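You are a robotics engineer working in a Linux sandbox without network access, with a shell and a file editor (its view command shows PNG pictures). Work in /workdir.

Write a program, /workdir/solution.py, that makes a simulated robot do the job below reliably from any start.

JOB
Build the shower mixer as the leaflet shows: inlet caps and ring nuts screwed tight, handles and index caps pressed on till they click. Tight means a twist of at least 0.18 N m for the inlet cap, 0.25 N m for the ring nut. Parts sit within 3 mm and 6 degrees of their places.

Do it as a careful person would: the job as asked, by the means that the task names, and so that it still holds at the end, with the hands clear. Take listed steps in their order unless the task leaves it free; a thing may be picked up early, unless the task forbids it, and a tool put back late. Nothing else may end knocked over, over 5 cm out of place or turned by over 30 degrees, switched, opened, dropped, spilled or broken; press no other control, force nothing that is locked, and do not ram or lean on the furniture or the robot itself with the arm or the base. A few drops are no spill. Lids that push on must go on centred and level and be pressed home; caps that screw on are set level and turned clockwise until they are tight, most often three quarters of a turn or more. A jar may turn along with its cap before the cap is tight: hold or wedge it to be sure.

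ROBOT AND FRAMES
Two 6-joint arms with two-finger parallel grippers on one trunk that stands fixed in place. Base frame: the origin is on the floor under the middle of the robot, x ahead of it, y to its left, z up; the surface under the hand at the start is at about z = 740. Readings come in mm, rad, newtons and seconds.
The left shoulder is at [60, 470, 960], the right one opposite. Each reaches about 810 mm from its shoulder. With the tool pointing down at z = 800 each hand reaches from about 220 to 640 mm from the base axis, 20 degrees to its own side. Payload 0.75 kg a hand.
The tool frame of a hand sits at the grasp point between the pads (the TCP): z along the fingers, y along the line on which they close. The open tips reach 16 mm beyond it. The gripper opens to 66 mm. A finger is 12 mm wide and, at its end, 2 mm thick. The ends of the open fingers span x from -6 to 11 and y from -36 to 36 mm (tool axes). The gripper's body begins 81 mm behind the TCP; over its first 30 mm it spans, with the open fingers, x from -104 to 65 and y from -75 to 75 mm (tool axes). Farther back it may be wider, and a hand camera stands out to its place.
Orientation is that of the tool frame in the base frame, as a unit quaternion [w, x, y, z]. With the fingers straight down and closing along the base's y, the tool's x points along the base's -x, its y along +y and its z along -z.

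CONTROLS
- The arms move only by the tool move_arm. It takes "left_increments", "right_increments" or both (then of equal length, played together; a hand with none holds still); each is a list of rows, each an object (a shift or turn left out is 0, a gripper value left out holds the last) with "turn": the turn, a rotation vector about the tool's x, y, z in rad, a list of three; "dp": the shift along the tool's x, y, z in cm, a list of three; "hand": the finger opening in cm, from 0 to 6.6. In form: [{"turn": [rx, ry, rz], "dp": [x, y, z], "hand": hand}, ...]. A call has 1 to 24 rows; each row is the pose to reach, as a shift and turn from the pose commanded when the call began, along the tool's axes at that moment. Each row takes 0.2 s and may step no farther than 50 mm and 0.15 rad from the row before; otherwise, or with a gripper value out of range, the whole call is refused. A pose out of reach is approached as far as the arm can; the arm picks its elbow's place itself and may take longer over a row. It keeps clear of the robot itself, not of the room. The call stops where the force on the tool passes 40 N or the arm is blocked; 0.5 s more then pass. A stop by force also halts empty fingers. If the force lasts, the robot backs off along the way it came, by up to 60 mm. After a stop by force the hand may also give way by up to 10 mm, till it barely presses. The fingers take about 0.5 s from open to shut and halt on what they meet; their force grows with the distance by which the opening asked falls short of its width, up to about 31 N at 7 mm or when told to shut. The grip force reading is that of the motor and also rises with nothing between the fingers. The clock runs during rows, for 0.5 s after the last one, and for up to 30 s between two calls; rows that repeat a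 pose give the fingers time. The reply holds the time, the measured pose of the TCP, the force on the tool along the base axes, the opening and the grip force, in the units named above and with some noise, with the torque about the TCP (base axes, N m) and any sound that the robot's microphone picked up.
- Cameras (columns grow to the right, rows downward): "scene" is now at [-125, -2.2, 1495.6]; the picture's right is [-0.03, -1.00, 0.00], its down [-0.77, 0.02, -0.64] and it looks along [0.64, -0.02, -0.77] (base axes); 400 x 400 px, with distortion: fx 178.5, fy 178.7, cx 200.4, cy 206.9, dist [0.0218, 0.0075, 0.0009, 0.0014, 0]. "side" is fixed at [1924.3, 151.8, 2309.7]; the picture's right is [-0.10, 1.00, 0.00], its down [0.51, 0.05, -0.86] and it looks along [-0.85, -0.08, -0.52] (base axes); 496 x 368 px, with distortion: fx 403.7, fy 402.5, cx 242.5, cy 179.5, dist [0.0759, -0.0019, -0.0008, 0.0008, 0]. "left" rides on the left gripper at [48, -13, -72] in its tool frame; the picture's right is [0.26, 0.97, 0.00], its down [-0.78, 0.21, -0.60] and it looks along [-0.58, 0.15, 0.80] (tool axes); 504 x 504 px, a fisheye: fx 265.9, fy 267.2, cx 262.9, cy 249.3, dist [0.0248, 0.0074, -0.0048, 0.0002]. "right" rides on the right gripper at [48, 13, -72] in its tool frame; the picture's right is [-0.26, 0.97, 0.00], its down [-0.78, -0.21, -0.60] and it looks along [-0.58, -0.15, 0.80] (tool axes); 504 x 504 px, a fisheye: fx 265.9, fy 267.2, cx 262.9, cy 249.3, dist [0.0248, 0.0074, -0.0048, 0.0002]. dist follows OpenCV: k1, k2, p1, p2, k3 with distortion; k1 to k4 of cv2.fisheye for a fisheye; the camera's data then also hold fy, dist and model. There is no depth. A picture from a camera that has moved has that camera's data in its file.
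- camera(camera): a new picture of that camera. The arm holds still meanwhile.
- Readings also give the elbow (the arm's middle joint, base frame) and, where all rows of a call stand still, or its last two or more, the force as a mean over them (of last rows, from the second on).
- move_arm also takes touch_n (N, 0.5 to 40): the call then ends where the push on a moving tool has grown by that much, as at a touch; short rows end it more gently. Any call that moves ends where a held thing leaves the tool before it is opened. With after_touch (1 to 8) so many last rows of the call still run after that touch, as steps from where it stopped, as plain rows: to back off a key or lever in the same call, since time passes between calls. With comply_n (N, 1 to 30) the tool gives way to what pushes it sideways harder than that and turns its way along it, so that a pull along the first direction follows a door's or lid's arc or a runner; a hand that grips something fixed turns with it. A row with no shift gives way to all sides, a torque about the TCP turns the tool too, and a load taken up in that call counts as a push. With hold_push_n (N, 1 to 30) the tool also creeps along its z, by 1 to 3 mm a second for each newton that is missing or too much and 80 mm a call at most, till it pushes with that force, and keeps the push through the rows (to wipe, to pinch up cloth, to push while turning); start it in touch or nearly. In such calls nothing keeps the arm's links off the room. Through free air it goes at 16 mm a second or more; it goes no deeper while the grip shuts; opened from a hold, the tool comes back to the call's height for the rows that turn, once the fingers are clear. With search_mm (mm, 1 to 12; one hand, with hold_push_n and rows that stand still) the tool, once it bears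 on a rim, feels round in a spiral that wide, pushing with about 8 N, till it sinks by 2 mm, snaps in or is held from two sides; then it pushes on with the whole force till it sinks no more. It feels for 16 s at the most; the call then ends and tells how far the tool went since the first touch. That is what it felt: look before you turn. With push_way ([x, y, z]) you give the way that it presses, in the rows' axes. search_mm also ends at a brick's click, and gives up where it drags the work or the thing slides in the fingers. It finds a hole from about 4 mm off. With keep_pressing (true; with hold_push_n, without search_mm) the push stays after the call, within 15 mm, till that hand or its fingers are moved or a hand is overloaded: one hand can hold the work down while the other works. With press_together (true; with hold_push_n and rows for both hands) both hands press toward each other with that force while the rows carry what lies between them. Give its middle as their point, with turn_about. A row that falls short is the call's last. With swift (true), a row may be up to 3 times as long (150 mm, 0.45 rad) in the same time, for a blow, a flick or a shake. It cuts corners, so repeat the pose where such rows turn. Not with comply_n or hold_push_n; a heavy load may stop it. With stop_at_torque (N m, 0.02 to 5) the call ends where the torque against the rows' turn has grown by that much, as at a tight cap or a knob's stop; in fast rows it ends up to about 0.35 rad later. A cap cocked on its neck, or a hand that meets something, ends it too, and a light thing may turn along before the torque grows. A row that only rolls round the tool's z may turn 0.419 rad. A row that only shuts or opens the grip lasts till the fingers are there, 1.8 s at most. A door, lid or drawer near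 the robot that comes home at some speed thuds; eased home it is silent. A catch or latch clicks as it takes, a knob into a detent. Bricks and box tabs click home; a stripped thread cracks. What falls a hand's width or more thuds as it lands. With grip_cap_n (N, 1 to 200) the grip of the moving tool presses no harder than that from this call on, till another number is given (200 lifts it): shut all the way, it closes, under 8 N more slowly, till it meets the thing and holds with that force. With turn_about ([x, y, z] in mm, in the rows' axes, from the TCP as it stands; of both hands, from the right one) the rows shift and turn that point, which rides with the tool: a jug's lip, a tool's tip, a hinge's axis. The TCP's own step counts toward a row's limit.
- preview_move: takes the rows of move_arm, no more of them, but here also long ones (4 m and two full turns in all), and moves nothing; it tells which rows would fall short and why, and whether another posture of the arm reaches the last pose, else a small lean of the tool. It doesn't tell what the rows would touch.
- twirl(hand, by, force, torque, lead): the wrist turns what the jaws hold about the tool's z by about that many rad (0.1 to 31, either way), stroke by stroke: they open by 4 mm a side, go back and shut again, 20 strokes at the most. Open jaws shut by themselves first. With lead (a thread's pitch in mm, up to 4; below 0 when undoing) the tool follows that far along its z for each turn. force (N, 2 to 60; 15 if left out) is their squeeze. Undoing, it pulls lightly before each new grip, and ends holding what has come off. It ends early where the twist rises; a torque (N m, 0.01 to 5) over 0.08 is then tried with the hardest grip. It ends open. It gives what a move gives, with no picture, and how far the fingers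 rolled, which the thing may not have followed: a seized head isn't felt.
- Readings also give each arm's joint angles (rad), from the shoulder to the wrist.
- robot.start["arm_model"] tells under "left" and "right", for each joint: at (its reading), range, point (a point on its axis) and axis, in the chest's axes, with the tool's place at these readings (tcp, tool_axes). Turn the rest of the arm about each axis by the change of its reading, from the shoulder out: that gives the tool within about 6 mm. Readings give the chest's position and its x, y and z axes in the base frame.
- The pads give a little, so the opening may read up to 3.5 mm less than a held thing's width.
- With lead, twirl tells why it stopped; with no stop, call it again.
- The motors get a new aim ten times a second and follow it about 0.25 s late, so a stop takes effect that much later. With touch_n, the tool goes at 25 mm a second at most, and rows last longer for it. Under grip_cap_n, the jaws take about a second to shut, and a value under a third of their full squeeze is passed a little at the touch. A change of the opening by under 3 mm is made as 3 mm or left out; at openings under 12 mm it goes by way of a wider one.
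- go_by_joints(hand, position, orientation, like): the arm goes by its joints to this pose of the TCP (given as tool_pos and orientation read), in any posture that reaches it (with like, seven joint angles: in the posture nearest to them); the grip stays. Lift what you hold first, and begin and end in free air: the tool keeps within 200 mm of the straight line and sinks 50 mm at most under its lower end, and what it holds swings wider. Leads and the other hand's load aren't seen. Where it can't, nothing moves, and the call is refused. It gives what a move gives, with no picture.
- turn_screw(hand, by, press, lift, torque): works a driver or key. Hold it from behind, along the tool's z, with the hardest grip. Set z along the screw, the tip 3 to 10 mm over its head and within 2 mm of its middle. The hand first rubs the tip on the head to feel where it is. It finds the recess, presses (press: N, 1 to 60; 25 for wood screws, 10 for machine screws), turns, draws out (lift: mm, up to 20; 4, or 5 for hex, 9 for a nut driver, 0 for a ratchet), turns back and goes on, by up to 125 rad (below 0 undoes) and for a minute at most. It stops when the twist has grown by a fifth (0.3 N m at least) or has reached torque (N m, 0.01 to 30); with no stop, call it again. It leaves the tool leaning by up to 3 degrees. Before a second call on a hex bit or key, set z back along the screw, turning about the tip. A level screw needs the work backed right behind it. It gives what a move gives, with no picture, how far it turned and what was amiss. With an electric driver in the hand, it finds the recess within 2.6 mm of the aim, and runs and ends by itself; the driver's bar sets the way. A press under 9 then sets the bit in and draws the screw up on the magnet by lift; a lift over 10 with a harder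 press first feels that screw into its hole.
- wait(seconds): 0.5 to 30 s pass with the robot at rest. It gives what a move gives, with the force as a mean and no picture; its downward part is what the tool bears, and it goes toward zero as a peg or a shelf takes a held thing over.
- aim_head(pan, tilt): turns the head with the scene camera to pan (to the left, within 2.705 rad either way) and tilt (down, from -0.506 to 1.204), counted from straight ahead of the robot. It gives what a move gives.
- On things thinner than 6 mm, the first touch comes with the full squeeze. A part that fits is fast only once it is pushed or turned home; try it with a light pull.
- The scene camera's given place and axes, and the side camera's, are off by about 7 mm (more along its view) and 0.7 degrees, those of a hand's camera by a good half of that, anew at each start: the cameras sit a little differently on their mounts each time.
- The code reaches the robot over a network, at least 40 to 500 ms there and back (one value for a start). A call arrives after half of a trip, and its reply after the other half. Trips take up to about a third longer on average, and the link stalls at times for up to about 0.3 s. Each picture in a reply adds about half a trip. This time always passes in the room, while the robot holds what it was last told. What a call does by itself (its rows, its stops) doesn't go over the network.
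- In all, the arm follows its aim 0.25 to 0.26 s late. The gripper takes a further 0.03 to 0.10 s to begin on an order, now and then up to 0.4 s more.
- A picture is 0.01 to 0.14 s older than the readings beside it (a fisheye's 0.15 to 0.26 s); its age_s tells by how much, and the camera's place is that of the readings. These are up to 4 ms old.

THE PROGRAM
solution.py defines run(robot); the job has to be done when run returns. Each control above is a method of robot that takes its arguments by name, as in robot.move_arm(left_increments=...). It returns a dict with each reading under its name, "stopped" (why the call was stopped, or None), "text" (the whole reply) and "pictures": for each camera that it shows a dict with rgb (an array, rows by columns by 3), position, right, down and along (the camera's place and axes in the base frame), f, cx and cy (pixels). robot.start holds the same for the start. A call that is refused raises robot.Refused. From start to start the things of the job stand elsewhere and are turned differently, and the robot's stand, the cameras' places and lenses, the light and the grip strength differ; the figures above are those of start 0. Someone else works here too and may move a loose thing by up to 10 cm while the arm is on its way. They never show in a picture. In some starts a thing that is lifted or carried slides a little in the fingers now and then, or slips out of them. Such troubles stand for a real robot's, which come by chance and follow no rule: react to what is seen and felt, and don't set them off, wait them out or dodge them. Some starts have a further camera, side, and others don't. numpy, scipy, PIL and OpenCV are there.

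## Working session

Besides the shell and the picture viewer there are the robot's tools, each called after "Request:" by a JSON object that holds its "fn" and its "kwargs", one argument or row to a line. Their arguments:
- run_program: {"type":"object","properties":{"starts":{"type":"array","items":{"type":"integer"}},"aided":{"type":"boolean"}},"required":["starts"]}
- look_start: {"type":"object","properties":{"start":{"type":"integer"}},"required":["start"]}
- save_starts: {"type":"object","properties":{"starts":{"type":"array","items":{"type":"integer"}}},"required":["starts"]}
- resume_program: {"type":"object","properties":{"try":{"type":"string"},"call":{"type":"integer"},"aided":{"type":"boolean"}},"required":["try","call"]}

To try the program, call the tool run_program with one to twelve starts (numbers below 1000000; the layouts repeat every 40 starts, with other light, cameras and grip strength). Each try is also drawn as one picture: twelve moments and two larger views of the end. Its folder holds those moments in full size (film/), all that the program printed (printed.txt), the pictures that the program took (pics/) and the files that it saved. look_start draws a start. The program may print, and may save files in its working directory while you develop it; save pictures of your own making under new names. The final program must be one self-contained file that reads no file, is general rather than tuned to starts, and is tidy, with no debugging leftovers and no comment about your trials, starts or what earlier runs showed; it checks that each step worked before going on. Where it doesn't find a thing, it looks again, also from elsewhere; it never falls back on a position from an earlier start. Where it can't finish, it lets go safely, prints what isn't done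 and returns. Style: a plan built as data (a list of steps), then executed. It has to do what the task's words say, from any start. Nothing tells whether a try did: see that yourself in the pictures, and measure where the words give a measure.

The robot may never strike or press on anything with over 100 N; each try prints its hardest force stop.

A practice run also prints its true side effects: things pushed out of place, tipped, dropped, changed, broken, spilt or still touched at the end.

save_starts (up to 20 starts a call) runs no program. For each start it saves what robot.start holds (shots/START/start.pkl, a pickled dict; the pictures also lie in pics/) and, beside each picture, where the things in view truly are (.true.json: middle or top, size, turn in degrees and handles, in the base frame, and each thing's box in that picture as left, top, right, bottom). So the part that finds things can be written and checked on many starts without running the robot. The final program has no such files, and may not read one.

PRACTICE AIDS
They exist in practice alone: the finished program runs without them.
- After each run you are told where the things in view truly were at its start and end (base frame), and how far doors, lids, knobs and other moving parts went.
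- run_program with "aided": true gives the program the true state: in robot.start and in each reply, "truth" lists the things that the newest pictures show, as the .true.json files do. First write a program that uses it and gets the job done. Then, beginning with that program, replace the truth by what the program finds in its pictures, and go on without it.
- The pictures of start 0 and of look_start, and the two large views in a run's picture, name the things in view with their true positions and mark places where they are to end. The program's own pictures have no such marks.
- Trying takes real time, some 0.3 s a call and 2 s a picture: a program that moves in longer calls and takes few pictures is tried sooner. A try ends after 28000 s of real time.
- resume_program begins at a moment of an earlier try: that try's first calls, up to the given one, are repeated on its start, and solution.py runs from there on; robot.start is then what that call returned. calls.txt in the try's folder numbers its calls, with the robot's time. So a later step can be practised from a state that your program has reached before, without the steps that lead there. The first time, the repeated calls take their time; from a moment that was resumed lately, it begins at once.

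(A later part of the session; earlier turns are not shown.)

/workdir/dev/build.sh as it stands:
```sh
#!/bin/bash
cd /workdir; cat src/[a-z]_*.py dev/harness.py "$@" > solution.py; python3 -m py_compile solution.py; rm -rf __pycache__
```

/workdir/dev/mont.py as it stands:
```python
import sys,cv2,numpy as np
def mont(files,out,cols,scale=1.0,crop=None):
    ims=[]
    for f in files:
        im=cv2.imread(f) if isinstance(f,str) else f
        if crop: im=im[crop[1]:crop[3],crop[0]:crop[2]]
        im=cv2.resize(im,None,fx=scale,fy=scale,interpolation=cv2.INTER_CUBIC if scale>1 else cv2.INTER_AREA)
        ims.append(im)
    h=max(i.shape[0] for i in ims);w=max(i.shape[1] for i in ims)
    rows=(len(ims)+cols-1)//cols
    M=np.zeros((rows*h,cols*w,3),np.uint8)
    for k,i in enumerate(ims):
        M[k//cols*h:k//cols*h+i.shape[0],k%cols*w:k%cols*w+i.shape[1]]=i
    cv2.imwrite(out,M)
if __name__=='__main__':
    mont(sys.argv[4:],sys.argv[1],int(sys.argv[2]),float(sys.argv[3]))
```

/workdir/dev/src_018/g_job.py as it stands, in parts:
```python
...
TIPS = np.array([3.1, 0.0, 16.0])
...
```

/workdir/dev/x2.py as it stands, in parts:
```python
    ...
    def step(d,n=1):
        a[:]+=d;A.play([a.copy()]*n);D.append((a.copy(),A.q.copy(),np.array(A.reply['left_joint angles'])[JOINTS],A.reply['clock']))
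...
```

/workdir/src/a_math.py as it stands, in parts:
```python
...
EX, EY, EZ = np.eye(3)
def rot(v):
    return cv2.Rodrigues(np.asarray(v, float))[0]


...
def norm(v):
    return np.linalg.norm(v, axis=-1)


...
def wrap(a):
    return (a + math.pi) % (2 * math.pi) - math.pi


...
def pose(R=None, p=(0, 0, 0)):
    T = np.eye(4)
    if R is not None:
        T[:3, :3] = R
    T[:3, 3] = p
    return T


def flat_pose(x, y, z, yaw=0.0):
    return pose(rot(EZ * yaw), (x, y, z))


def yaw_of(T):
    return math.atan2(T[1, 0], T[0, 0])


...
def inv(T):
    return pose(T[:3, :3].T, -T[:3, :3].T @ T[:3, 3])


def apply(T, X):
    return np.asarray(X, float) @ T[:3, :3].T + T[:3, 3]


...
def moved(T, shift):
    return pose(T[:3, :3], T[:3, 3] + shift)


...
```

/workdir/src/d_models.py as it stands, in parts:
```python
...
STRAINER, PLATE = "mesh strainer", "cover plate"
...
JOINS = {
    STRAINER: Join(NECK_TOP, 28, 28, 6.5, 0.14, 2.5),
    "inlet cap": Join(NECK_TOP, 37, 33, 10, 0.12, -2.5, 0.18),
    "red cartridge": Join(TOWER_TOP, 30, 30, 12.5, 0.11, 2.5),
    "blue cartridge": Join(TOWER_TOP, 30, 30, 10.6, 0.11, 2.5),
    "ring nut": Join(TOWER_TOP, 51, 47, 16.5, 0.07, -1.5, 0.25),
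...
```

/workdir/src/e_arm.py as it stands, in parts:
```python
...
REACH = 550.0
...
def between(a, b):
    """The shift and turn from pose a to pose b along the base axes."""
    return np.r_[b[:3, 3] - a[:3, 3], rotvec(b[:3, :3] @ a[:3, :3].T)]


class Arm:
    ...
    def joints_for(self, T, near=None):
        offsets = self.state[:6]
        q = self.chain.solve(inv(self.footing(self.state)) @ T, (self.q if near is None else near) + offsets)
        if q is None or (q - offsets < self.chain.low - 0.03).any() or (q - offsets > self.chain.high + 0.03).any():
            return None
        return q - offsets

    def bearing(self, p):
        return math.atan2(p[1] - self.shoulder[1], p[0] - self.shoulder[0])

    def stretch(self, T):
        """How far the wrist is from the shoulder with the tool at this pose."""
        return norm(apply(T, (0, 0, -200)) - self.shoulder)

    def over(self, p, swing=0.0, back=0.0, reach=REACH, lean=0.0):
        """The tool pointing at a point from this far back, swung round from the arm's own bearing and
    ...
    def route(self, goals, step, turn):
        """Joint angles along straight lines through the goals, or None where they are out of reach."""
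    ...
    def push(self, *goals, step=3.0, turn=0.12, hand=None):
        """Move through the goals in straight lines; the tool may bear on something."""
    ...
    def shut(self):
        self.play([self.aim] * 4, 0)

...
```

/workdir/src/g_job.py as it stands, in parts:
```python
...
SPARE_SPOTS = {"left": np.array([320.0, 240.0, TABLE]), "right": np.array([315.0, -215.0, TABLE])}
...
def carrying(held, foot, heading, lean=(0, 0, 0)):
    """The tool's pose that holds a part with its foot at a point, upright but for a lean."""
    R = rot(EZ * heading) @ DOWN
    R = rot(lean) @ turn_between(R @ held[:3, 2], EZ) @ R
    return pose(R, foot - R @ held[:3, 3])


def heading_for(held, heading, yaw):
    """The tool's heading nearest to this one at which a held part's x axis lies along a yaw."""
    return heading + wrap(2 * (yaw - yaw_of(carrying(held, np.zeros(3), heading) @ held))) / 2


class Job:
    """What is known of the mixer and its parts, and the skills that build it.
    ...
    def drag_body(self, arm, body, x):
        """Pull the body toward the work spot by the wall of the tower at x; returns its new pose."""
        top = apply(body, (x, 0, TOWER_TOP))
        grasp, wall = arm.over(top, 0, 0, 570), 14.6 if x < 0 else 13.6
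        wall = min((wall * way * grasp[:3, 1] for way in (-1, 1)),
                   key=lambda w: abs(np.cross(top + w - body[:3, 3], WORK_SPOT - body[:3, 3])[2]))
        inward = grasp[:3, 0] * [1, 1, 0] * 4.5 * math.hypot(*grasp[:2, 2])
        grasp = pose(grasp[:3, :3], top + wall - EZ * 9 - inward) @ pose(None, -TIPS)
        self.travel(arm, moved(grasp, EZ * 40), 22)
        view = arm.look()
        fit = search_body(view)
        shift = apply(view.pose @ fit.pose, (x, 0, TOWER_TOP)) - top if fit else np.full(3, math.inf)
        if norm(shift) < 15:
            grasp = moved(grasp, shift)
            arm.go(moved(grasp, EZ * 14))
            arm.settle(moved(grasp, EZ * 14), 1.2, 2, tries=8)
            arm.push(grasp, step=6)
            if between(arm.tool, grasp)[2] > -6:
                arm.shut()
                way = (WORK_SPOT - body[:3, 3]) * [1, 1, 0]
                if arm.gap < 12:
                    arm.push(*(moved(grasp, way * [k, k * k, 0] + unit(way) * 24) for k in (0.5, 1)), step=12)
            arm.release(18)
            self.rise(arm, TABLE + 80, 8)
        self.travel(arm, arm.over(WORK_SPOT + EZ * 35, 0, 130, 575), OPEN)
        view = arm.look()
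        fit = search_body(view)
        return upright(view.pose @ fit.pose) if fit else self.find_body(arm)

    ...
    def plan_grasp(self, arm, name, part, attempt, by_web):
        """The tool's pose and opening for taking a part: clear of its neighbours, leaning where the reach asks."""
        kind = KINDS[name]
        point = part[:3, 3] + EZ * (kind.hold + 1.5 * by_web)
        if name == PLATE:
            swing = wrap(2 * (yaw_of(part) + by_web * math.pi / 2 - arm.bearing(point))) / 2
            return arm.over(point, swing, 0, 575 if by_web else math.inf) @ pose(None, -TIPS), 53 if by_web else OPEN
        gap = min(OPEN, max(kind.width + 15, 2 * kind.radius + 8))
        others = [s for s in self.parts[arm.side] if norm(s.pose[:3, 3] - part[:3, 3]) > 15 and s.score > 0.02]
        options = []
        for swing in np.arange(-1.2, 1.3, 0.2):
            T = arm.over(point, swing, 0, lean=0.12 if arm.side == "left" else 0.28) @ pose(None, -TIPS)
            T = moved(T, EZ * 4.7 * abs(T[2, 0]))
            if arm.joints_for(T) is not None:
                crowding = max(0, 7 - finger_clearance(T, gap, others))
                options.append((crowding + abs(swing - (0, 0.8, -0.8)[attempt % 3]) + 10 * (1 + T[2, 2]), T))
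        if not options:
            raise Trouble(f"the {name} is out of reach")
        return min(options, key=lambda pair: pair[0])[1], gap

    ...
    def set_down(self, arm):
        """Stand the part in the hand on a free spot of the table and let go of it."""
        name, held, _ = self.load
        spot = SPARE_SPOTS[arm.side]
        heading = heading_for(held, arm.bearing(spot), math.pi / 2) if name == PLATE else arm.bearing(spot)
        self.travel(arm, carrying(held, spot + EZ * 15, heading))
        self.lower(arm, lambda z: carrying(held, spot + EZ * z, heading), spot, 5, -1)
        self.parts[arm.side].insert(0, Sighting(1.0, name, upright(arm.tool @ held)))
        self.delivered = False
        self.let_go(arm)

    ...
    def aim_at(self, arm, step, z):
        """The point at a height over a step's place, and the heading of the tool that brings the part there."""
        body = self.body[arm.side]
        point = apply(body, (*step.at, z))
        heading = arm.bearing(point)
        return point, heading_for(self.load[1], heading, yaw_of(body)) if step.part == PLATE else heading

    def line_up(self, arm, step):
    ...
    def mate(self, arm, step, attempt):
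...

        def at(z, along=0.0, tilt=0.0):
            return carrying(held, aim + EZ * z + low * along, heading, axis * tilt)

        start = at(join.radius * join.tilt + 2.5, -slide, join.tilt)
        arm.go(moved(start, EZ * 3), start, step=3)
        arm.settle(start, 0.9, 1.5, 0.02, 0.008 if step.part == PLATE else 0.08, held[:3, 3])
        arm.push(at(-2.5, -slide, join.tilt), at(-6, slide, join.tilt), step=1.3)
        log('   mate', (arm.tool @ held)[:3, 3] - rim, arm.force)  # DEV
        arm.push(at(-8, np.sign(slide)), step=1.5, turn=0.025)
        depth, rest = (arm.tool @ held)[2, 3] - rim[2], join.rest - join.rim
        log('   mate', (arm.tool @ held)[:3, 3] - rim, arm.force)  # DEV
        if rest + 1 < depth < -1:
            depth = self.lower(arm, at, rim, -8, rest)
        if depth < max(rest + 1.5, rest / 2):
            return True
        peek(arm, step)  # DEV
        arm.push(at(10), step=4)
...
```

```bash
cd /workdir; python3 - <<'E'
def sub(f,a,b):
    s=open(f).read();assert s.count(a)==1,(f,a);open(f,'w').write(s.replace(a,b))
f='src/g_job.py'
sub(f,'''def heading_for(held, heading, yaw):
    """The tool's heading nearest to this one at which a held part's x axis lies along a yaw."""
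    return heading + wrap(2 * (yaw - yaw_of(carrying(held, np.zeros(3), heading) @ held))) / 2
''','''def heading_for(arm, name, held, foot, yaw):
    """The tool's heading for standing a held part at a point. The plate has to lie along a yaw; with a
    round part the hand swings aside as far as it must for the wrist to stay well bent."""
    heading = arm.bearing(foot)
    if name == PLATE:
        return heading + wrap(2 * (yaw - yaw_of(carrying(held, foot, heading) @ held))) / 2
    for swing in -arm.way * np.arange(0, 1.35, 0.1):
        q = arm.joints_for(carrying(held, foot, heading + swing))
        if q is not None and q[4] > 0.33 and abs(q[3]) < 1.4:
            break
    return heading + swing
''')
sub(f,'''        heading = heading_for(held, arm.bearing(spot), math.pi / 2) if name == PLATE else arm.bearing(spot)
''','''        heading = heading_for(arm, name, held, spot, math.pi / 2)
''')
sub(f,'''        point = apply(body, (*step.at, z))
        heading = arm.bearing(point)
        return point, heading_for(self.load[1], heading, yaw_of(body)) if step.part == PLATE else heading
''','''        seat = apply(body, (*step.at, JOINS[step.part].rest))
        return apply(body, (*step.at, z)), heading_for(arm, step.part, self.load[1], seat, yaw_of(body))
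''')
sub(f,'''        options = []
        for swing in np.arange(-1.2, 1.3, 0.2):
            T = arm.over(point, swing, 0, lean=0.12 if arm.side == "left" else 0.28) @ pose(None, -TIPS)
''','''        reach = REACH if arm.stretch(arm.over(point, 0, 0, math.inf, 0.4)) < REACH else 575
        options = []
        for swing in np.arange(-1.2, 1.3, 0.2):
            T = arm.over(point, swing, 0, reach, 0.12 if arm.side == "left" else 0.28) @ pose(None, -TIPS)
''')
sub(f,"log('   mate', (arm.tool @ held)[:3, 3] - rim, arm.force)  # DEV\n        arm.push(at(-8","log('   mate', (arm.tool @ held)[:3, 3] - rim, arm.force, 'q34', arm.q[3:5] * 100, 'swing', wrap(heading - arm.bearing(rim)))  # DEV\n        arm.push(at(-8")
sub(f,"            if between(arm.tool, grasp)[2] > -6:\n                arm.shut()\n","            log('   drag down', between(arm.tool, grasp)[:3], arm.force)  # DEV\n            if between(arm.tool, grasp)[2] > -6:\n                arm.shut()\n                log('   drag gap', arm.gap)  # DEV\n")
sub(f,"        if norm(shift) < 15:\n","        log('   drag shift', shift)  # DEV\n        if norm(shift) < 15:\n")
E
cd dev; cat > r3.py <<'E'
from common import *
class R:
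    def __init__(s,st): s.start=pickle.load(open(f'/workdir/shots/{st}/start.pkl','rb'))
log=lambda *a:None
job=Job(R(26))
for side,name,picks in(('left','ring nut',[(675,242),(675,190),(640,200),(690,150)]),('right','chrome sleeve',[(605,-100),(640,-100)])):
    a=job.arms[side];w=a.way;q0=a.q.copy()
    for p in picks:
      for extra in(0,0.25):
        a.q=q0;part=flat_pose(*p,744);G,gap=job.plan_grasp(a,name,part,0,False);held=inv(G)@part
        held=pose(rot(EY*extra))@held;out=[]
        for foot in[(248,-11,790),(345,0,790),(303,60*w,790),SPARE_SPOTS[side]]:
            foot=np.array(foot,float);a.q=a.joints_for(moved(G,EZ*130),q0);h=heading_for(a,name,held,foot,0)
            C=carrying(held,foot,h);goals=[carrying(held,np.array([373,133*w,865]),h),moved(C,EZ*(865-foot[2])),C]
            path=a.route(goals,20,.12)
            out.append('sw %.1f '%(h-a.bearing(foot))+('None' if path is None else 'q4min %.2f q3max %.2f'%(min(q[4] for q in path),max(abs(q[3]) for q in path))))
        print(side,p,'lean %.2f -> %.2f'%(math.acos(-G[2,2]),math.acos(-C[2,2])),'stretch %d'%a.stretch(moved(G,EZ*130)),' | '.join(out))
E
python3 r3.py
```

```text
left (675, 242) lean 0.42 -> 0.42 stretch 583 sw 0.0 q4min 0.45 q3max 0.31 | sw 0.0 q4min 0.53 q3max 0.18 | sw 0.0 q4min 0.37 q3max 0.19 | sw -0.7 q4min 0.36 q3max 1.14
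left (675, 242) lean 0.42 -> 0.67 stretch 583 sw -0.4 q4min 0.34 q3max 1.17 | sw -0.4 q4min 0.37 q3max 0.99 | sw -0.5 q4min 0.41 q3max 1.30 | sw -1.0 q4min 0.68 q3max 1.30
left (675, 190) lean 0.54 -> 0.54 stretch 577 sw -0.3 q4min 0.35 q3max 0.66 | sw -0.1 q4min 0.34 q3max 0.46 | sw -0.4 q4min 0.35 q3max 0.81 | sw -0.8 q4min 0.48 q3max 1.37
left (675, 190) lean 0.54 -> 0.79 stretch 577 sw -0.7 q4min 0.63 q3max 1.31 | sw -0.5 q4min 0.46 q3max 1.40 | sw -0.8 q4min 0.70 q3max 1.30 | sw -1.0 q4min 0.80 q3max 1.40
left (640, 200) lean 0.34 -> 0.34 stretch 584 sw 0.0 q4min 0.58 q3max 0.21 | sw 0.0 q4min 0.66 q3max 0.12 | sw 0.0 q4min 0.49 q3max 0.13 | sw -0.7 q4min 0.35 q3max 0.83
left (640, 200) lean 0.34 -> 0.59 stretch 584 sw -0.4 q4min 0.38 q3max 0.83 | sw -0.3 q4min 0.36 q3max 0.72 | sw -0.4 q4min 0.33 q3max 1.01 | sw -0.9 q4min 0.56 q3max 1.33
left (690, 150) lean 0.76 -> 0.76 stretch 565 sw -0.6 q4min 0.53 q3max 1.35 | sw -0.5 q4min 0.45 q3max 1.31 | sw -0.7 q4min 0.59 q3max 1.36 | sw -1.0 q4min 0.59 q3max 1.37
left (690, 150) lean 0.76 -> 1.01 stretch 565 sw -1.0 q4min 0.59 q3max 1.32 | sw -0.9 q4min 0.59 q3max 1.38 | sw -1.0 q4min 0.59 q3max 1.35 | sw -1.1 q4min 0.59 q3max 1.35
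right (605, -100) lean 0.44 -> 0.44 stretch 585 sw 0.0 q4min 0.42 q3max 0.31 | sw 0.0 q4min 0.53 q3max 0.19 | sw 0.0 q4min 0.38 q3max 0.20 | sw 0.6 q4min 0.34 q3max 1.09
right (605, -100) lean 0.44 -> 0.69 stretch 585 sw 0.4 q4min 0.35 q3max 1.26 | sw 0.4 q4min 0.39 q3max 0.99 | sw 0.4 q4min 0.34 q3max 1.36 | sw 0.9 q4min 0.67 q3max 1.37
right (640, -100) lean 0.62 -> 0.62 stretch 576 sw 0.4 q4min 0.36 q3max 0.96 | sw 0.3 q4min 0.36 q3max 0.74 | sw 0.4 q4min 0.35 q3max 1.05 | sw 0.8 q4min 0.56 q3max 1.39
right (640, -100) lean 0.62 -> 0.87 stretch 576 sw 0.8 q4min 0.77 q3max 1.35 | sw 0.7 q4min 0.68 q3max 1.34 | sw 0.8 q4min 0.77 q3max 1.38 | sw 1.0 q4min 0.84 q3max 1.39
```

```bash
cd /workdir; dev/build.sh; cd dev; timeout 500 python3 mock.py 26 2>&1 | tail -2 | cut -c1-100
```

```text
26 87 65 239 mesh strainer: no mesh strainer is to be seen | mesh strainer: no mesh strainer is to b
mesh strainer [0.13 0.13]; 
```

Request:
{"fn": "run_program", "kwargs": {
  "starts": [66,69,72,75,76,77],
  "aided": true
}}

```text
start 66: the program ran to its end; ended at 1709 s after 969 calls; force stops 0; side effects: none; picture: runs/023_start66/film.png
truly, at the start (base frame, mm): mixer body middle [502.0, -37.0, 769.0], turned 26.0 degrees; mesh strainer middle [515.0, 371.0, 755.0], turned -90.0 degrees; red cartridge middle [550.0, 329.0, 774.0], turned -78.0 degrees; chrome sleeve middle [597.0, -223.0, 762.0], turned -96.0 degrees; mesh strainer middle [515.0, 316.0, 755.0], turned -90.0 degrees; blue cartridge middle [597.0, 299.0, 774.0], turned -173.0 degrees; chrome sleeve middle [580.0, -386.0, 762.0], turned -96.0 degrees; cover plate middle [671.0, -313.0, 749.0], turned -96.0 degrees; inlet cap middle [515.0, 261.0, 754.0], turned -90.0 degrees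; ring nut middle [675.0, 332.0, 752.0], turned -90.0 degrees; red handle middle [516.0, -257.0, 759.0], turned -96.0 degrees; red index cap middle [494.0, -196.0, 749.0], turned -96.0 degrees; inlet cap middle [515.0, 199.0, 754.0], turned -90.0 degrees; ring nut middle [675.0, 242.0, 752.0], turned -90.0 degrees; blue handle middle [508.0, -336.0, 759.0], turned -96.0 degrees; blue index cap middle [474.0, -391.0, 749.0], turned -96.0 degrees
truly, at the end (base frame, mm): mixer body middle [293.0, -6.0, 769.0], turned 8.0 degrees; red cartridge middle [251.0, -12.0, 800.0], turned -128.0 degrees; chrome sleeve middle [334.0, 1.0, 794.0], turned -60.0 degrees; blue cartridge middle [334.0, 0.0, 800.0], turned 146.0 degrees; chrome sleeve middle [251.0, -12.0, 794.0], turned -36.0 degrees; cover plate middle [293.0, -5.0, 797.0], turned -171.0 degrees; inlet cap middle [286.0, 41.0, 783.0], turned -158.0 degrees; ring nut middle [334.0, 0.0, 795.0], turned -173.0 degrees; red handle middle [251.0, -12.0, 829.0], turned -54.0 degrees; red index cap middle [251.0, -12.0, 845.0], turned -61.0 degrees; inlet cap middle [300.0, -52.0, 783.0], turned 155.0 degrees; ring nut middle [251.0, -12.0, 795.0], turned -172.0 degrees; blue handle middle [334.0, 0.0, 829.0], turned -53.0 degrees; blue index cap middle [334.0, 0.0, 845.0], turned -47.0 degrees; trim tray middle [583.0, -304.0, 746.0], turned -96.0 degrees; cartridge tray middle [600.0, 287.0, 746.0], turned -90.0 degrees
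The mixer is built.

start 69: the program ran to its end; ended at 1954 s after 1065 calls; force stops 0; side effects: none; picture: runs/023_start69/film.png
truly, at the start (base frame, mm): mixer body middle [506.0, -46.0, 769.0], turned 167.0 degrees; mesh strainer middle [515.0, 365.0, 755.0], turned -90.0 degrees; red cartridge middle [616.0, 283.0, 774.0], turned 31.0 degrees; chrome sleeve middle [592.0, -231.0, 762.0], turned -86.0 degrees; mesh strainer middle [515.0, 310.0, 755.0], turned -90.0 degrees; blue cartridge middle [552.0, 309.0, 774.0], turned -92.0 degrees; chrome sleeve middle [602.0, -395.0, 762.0], turned -86.0 degrees; cover plate middle [680.0, -308.0, 749.0], turned -86.0 degrees; inlet cap middle [515.0, 255.0, 754.0], turned -90.0 degrees; ring nut middle [675.0, 325.0, 752.0], turned -90.0 degrees; red handle middle [518.0, -278.0, 759.0], turned -86.0 degrees; red index cap middle [486.0, -222.0, 749.0], turned -86.0 degrees; inlet cap middle [515.0, 193.0, 754.0], turned -90.0 degrees; ring nut middle [675.0, 235.0, 752.0], turned -90.0 degrees; blue handle middle [522.0, -358.0, 759.0], turned -86.0 degrees; blue index cap middle [498.0, -417.0, 749.0], turned -86.0 degrees
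truly, at the end (base frame, mm): mixer body middle [294.0, 1.0, 769.0], turned 163.0 degrees; red cartridge middle [334.0, -11.0, 800.0], turned -9.0 degrees; chrome sleeve middle [335.0, -11.0, 794.0], turned -51.0 degrees; blue cartridge middle [254.0, 13.0, 800.0], turned -142.0 degrees; chrome sleeve middle [255.0, 14.0, 794.0], turned -27.0 degrees; cover plate middle [294.0, 1.0, 797.0], turned 163.0 degrees; inlet cap middle [281.0, -44.0, 783.0], turned -151.0 degrees; ring nut middle [334.0, -11.0, 795.0], turned -170.0 degrees; red handle middle [334.0, -11.0, 829.0], turned -51.0 degrees; red index cap middle [334.0, -11.0, 845.0], turned -58.0 degrees; inlet cap middle [308.0, 46.0, 783.0], turned -153.0 degrees; ring nut middle [254.0, 13.0, 795.0], turned 131.0 degrees; blue handle middle [254.0, 13.0, 829.0], turned -32.0 degrees; blue index cap middle [254.0, 13.0, 846.0], turned -27.0 degrees; cartridge tray middle [600.0, 280.0, 746.0], turned -90.0 degrees; trim tray middle [592.0, -313.0, 746.0], turned -87.0 degrees
cover plate: the cover plate does not go on
The mixer is built.

start 72: the program ran to its end; ended at 1659 s after 944 calls; force stops 0; side effects: none; picture: runs/023_start72/film.png
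truly, at the start (base frame, mm): mixer body middle [576.0, 49.0, 769.0], turned -14.0 degrees; mesh strainer middle [459.0, 449.0, 755.0], turned -90.0 degrees; red cartridge middle [566.0, 375.0, 774.0], turned 127.0 degrees; chrome sleeve middle [557.0, -187.0, 762.0], turned -91.0 degrees; mesh strainer middle [459.0, 394.0, 755.0], turned -90.0 degrees; blue cartridge middle [521.0, 366.0, 774.0], turned -147.0 degrees; chrome sleeve middle [555.0, -351.0, 762.0], turned -91.0 degrees; cover plate middle [639.0, -270.0, 749.0], turned -91.0 degrees; inlet cap middle [459.0, 339.0, 754.0], turned -90.0 degrees; ring nut middle [619.0, 410.0, 752.0], turned -90.0 degrees; red handle middle [480.0, -228.0, 759.0], turned -91.0 degrees; red index cap middle [453.0, -169.0, 749.0], turned -91.0 degrees; inlet cap middle [460.0, 277.0, 754.0], turned -90.0 degrees; ring nut middle [619.0, 320.0, 752.0], turned -90.0 degrees; blue handle middle [478.0, -308.0, 759.0], turned -91.0 degrees; blue index cap middle [449.0, -365.0, 749.0], turned -91.0 degrees
truly, at the end (base frame, mm): mixer body middle [293.0, 9.0, 769.0], turned -6.0 degrees; red cartridge middle [251.0, 13.0, 800.0], turned 77.0 degrees; chrome sleeve middle [335.0, 5.0, 794.0], turned -60.0 degrees; blue cartridge middle [335.0, 4.0, 800.0], turned 166.0 degrees; chrome sleeve middle [251.0, 13.0, 794.0], turned -36.0 degrees; cover plate middle [293.0, 9.0, 797.0], turned 174.0 degrees; inlet cap middle [288.0, -38.0, 783.0], turned 180.0 degrees; ring nut middle [251.0, 13.0, 795.0], turned 177.0 degrees; red handle middle [251.0, 13.0, 829.0], turned -53.0 degrees; red index cap middle [251.0, 13.0, 845.0], turned -60.0 degrees; inlet cap middle [297.0, 56.0, 783.0], turned -151.0 degrees;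 ring nut middle [335.0, 5.0, 795.0], turned -170.0 degrees; blue handle middle [335.0, 4.0, 829.0], turned -41.0 degrees; blue index cap middle [335.0, 4.0, 845.0], turned -46.0 degrees; cartridge tray middle [544.0, 365.0, 746.0], turned -90.0 degrees; trim tray middle [551.0, -269.0, 746.0], turned -91.0 degrees
The mixer is built.

start 75: the program ran to its end; ended at 1673 s after 1007 calls; force stops 0; side effects: none; picture: runs/023_start75/film.png
truly, at the start (base frame, mm): mixer body middle [547.0, 2.0, 769.0], turned 77.0 degrees; mesh strainer middle [460.0, 402.0, 755.0], turned -90.0 degrees; red cartridge middle [501.0, 368.0, 774.0], turned -12.0 degrees; chrome sleeve middle [540.0, -185.0, 762.0], turned -86.0 degrees; mesh strainer middle [460.0, 347.0, 755.0], turned -90.0 degrees; blue cartridge middle [507.0, 280.0, 774.0], turned 175.0 degrees; chrome sleeve middle [552.0, -349.0, 762.0], turned -86.0 degrees; cover plate middle [629.0, -261.0, 749.0], turned -86.0 degrees; inlet cap middle [459.0, 292.0, 754.0], turned -90.0 degrees; ring nut middle [620.0, 361.0, 752.0], turned -90.0 degrees; red handle middle [467.0, -233.0, 759.0], turned -86.0 degrees; red index cap middle [434.0, -177.0, 749.0], turned -86.0 degrees; inlet cap middle [459.0, 230.0, 754.0], turned -90.0 degrees; ring nut middle [619.0, 271.0, 752.0], turned -90.0 degrees; blue handle middle [473.0, -313.0, 759.0], turned -86.0 degrees; blue index cap middle [449.0, -372.0, 749.0], turned -86.0 degrees
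truly, at the end (base frame, mm): mixer body middle [320.0, 19.0, 769.0], turned 113.0 degrees; red cartridge middle [337.0, -20.0, 800.0], turned -59.0 degrees; chrome sleeve middle [336.0, -20.0, 794.0], turned -53.0 degrees; blue cartridge middle [304.0, 57.0, 800.0], turned 136.0 degrees; chrome sleeve middle [303.0, 57.0, 794.0], turned -33.0 degrees; cover plate middle [320.0, 18.0, 797.0], turned -66.0 degrees; inlet cap middle [277.0, 0.0, 783.0], turned -119.0 degrees; ring nut middle [304.0, 57.0, 795.0], turned -174.0 degrees; red handle middle [337.0, -20.0, 829.0], turned -58.0 degrees; red index cap middle [337.0, -20.0, 845.0], turned -65.0 degrees; inlet cap middle [364.0, 38.0, 783.0], turned -147.0 degrees; ring nut middle [337.0, -20.0, 795.0], turned -167.0 degrees; blue handle middle [304.0, 57.0, 829.0], turned -41.0 degrees; blue index cap middle [304.0, 57.0, 845.0], turned -36.0 degrees; cartridge tray middle [545.0, 316.0, 746.0], turned -90.0 degrees; trim tray middle [541.0, -267.0, 746.0], turned -86.0 degrees
inlet cap: no inlet cap is to be seen
inlet cap: no inlet cap is to be seen
The mixer is built.

start 76: the program ran to its end; ended at 1654 s after 990 calls; force stops 0; side effects: none; picture: runs/023_start76/film.png
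truly, at the start (base frame, mm): mixer body middle [508.0, 91.0, 769.0], turned 138.0 degrees; mesh strainer middle [465.0, 465.0, 755.0], turned -90.0 degrees; red cartridge middle [531.0, 434.0, 774.0], turned -70.0 degrees; chrome sleeve middle [535.0, -154.0, 762.0], turned -94.0 degrees; mesh strainer middle [465.0, 410.0, 755.0], turned -90.0 degrees; blue cartridge middle [535.0, 361.0, 774.0], turned 83.0 degrees; chrome sleeve middle [523.0, -318.0, 762.0], turned -94.0 degrees; cover plate middle [612.0, -242.0, 749.0], turned -94.0 degrees; inlet cap middle [465.0, 355.0, 754.0], turned -90.0 degrees; ring nut middle [625.0, 425.0, 752.0], turned -90.0 degrees; red handle middle [455.0, -190.0, 759.0], turned -94.0 degrees; red index cap middle [431.0, -130.0, 749.0], turned -94.0 degrees; inlet cap middle [465.0, 293.0, 754.0], turned -90.0 degrees; ring nut middle [625.0, 335.0, 752.0], turned -90.0 degrees; blue handle middle [449.0, -270.0, 759.0], turned -94.0 degrees; blue index cap middle [417.0, -326.0, 749.0], turned -94.0 degrees
truly, at the end (base frame, mm): mixer body middle [304.0, 6.0, 769.0], turned -163.0 degrees; red cartridge middle [344.0, 18.0, 800.0], turned -121.0 degrees; chrome sleeve middle [264.0, -7.0, 794.0], turned -61.0 degrees; blue cartridge middle [264.0, -7.0, 800.0], turned 30.0 degrees; chrome sleeve middle [343.0, 18.0, 794.0], turned -54.0 degrees; cover plate middle [303.0, 5.0, 797.0], turned -162.0 degrees; inlet cap middle [290.0, 51.0, 783.0], turned -172.0 degrees; ring nut middle [263.0, -6.0, 795.0], turned 175.0 degrees; red handle middle [344.0, 18.0, 829.0], turned -70.0 degrees; red index cap middle [344.0, 18.0, 845.0], turned -79.0 degrees; inlet cap middle [317.0, -39.0, 783.0], turned -162.0 degrees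; ring nut middle [344.0, 18.0, 795.0], turned -151.0 degrees; blue handle middle [264.0, -7.0, 829.0], turned -56.0 degrees; blue index cap middle [264.0, -7.0, 845.0], turned -52.0 degrees; trim tray middle [523.0, -236.0, 746.0], turned -94.0 degrees; cartridge tray middle [550.0, 380.0, 746.0], turned -90.0 degrees
mesh strainer: the mesh strainer is no longer where it was
The mixer is built.

start 77: the program ran to its end; ended at 1646 s after 1053 calls; force stops 0; side effects: none; picture: runs/023_start77/film.png
truly, at the start (base frame, mm): mixer body middle [462.0, 77.0, 769.0], turned -7.0 degrees; mesh strainer middle [464.0, 402.0, 755.0], turned -89.0 degrees; red cartridge middle [538.0, 326.0, 774.0], turned -59.0 degrees; chrome sleeve middle [535.0, -194.0, 762.0], turned -94.0 degrees; mesh strainer middle [465.0, 347.0, 755.0], turned -89.0 degrees; blue cartridge middle [563.0, 374.0, 774.0], turned -169.0 degrees; chrome sleeve middle [525.0, -358.0, 762.0], turned -94.0 degrees; cover plate middle [613.0, -282.0, 749.0], turned -94.0 degrees; inlet cap middle [466.0, 292.0, 754.0], turned -89.0 degrees; ring nut middle [625.0, 364.0, 752.0], turned -89.0 degrees; red handle middle [456.0, -231.0, 759.0], turned -94.0 degrees; red index cap middle [432.0, -172.0, 749.0], turned -94.0 degrees; inlet cap middle [467.0, 230.0, 754.0], turned -89.0 degrees; ring nut middle [626.0, 274.0, 752.0], turned -89.0 degrees; blue handle middle [451.0, -311.0, 759.0], turned -94.0 degrees; blue index cap middle [419.0, -367.0, 749.0], turned -94.0 degrees
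truly, at the end (base frame, mm): mixer body middle [297.0, 20.0, 769.0], turned 6.0 degrees; red cartridge middle [255.0, 16.0, 800.0], turned -109.0 degrees; chrome sleeve middle [339.0, 24.0, 794.0], turned -61.0 degrees; blue cartridge middle [339.0, 24.0, 800.0], turned 111.0 degrees; chrome sleeve middle [255.0, 15.0, 794.0], turned -39.0 degrees; cover plate middle [297.0, 19.0, 797.0], turned -174.0 degrees; inlet cap middle [293.0, 67.0, 783.0], turned -126.0 degrees; ring nut middle [256.0, 15.0, 795.0], turned -177.0 degrees; red handle middle [255.0, 16.0, 829.0], turned -57.0 degrees; red index cap middle [255.0, 16.0, 845.0], turned -64.0 degrees; inlet cap middle [302.0, -27.0, 783.0], turned 138.0 degrees; ring nut middle [339.0, 24.0, 795.0], turned 168.0 degrees; blue handle middle [339.0, 24.0, 829.0], turned -55.0 degrees; blue index cap middle [339.0, 24.0, 845.0], turned -46.0 degrees; trim tray middle [525.0, -276.0, 746.0], turned -94.0 degrees; cartridge tray middle [551.0, 318.0, 746.0], turned -89.0 degrees
mixer body: the mixer body does not come within reach
mixer body: the mixer body does not come within reach
mixer body: the mixer body does not come within reach
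mixer body: the mixer body does not come within reach
The mixer is built.
```

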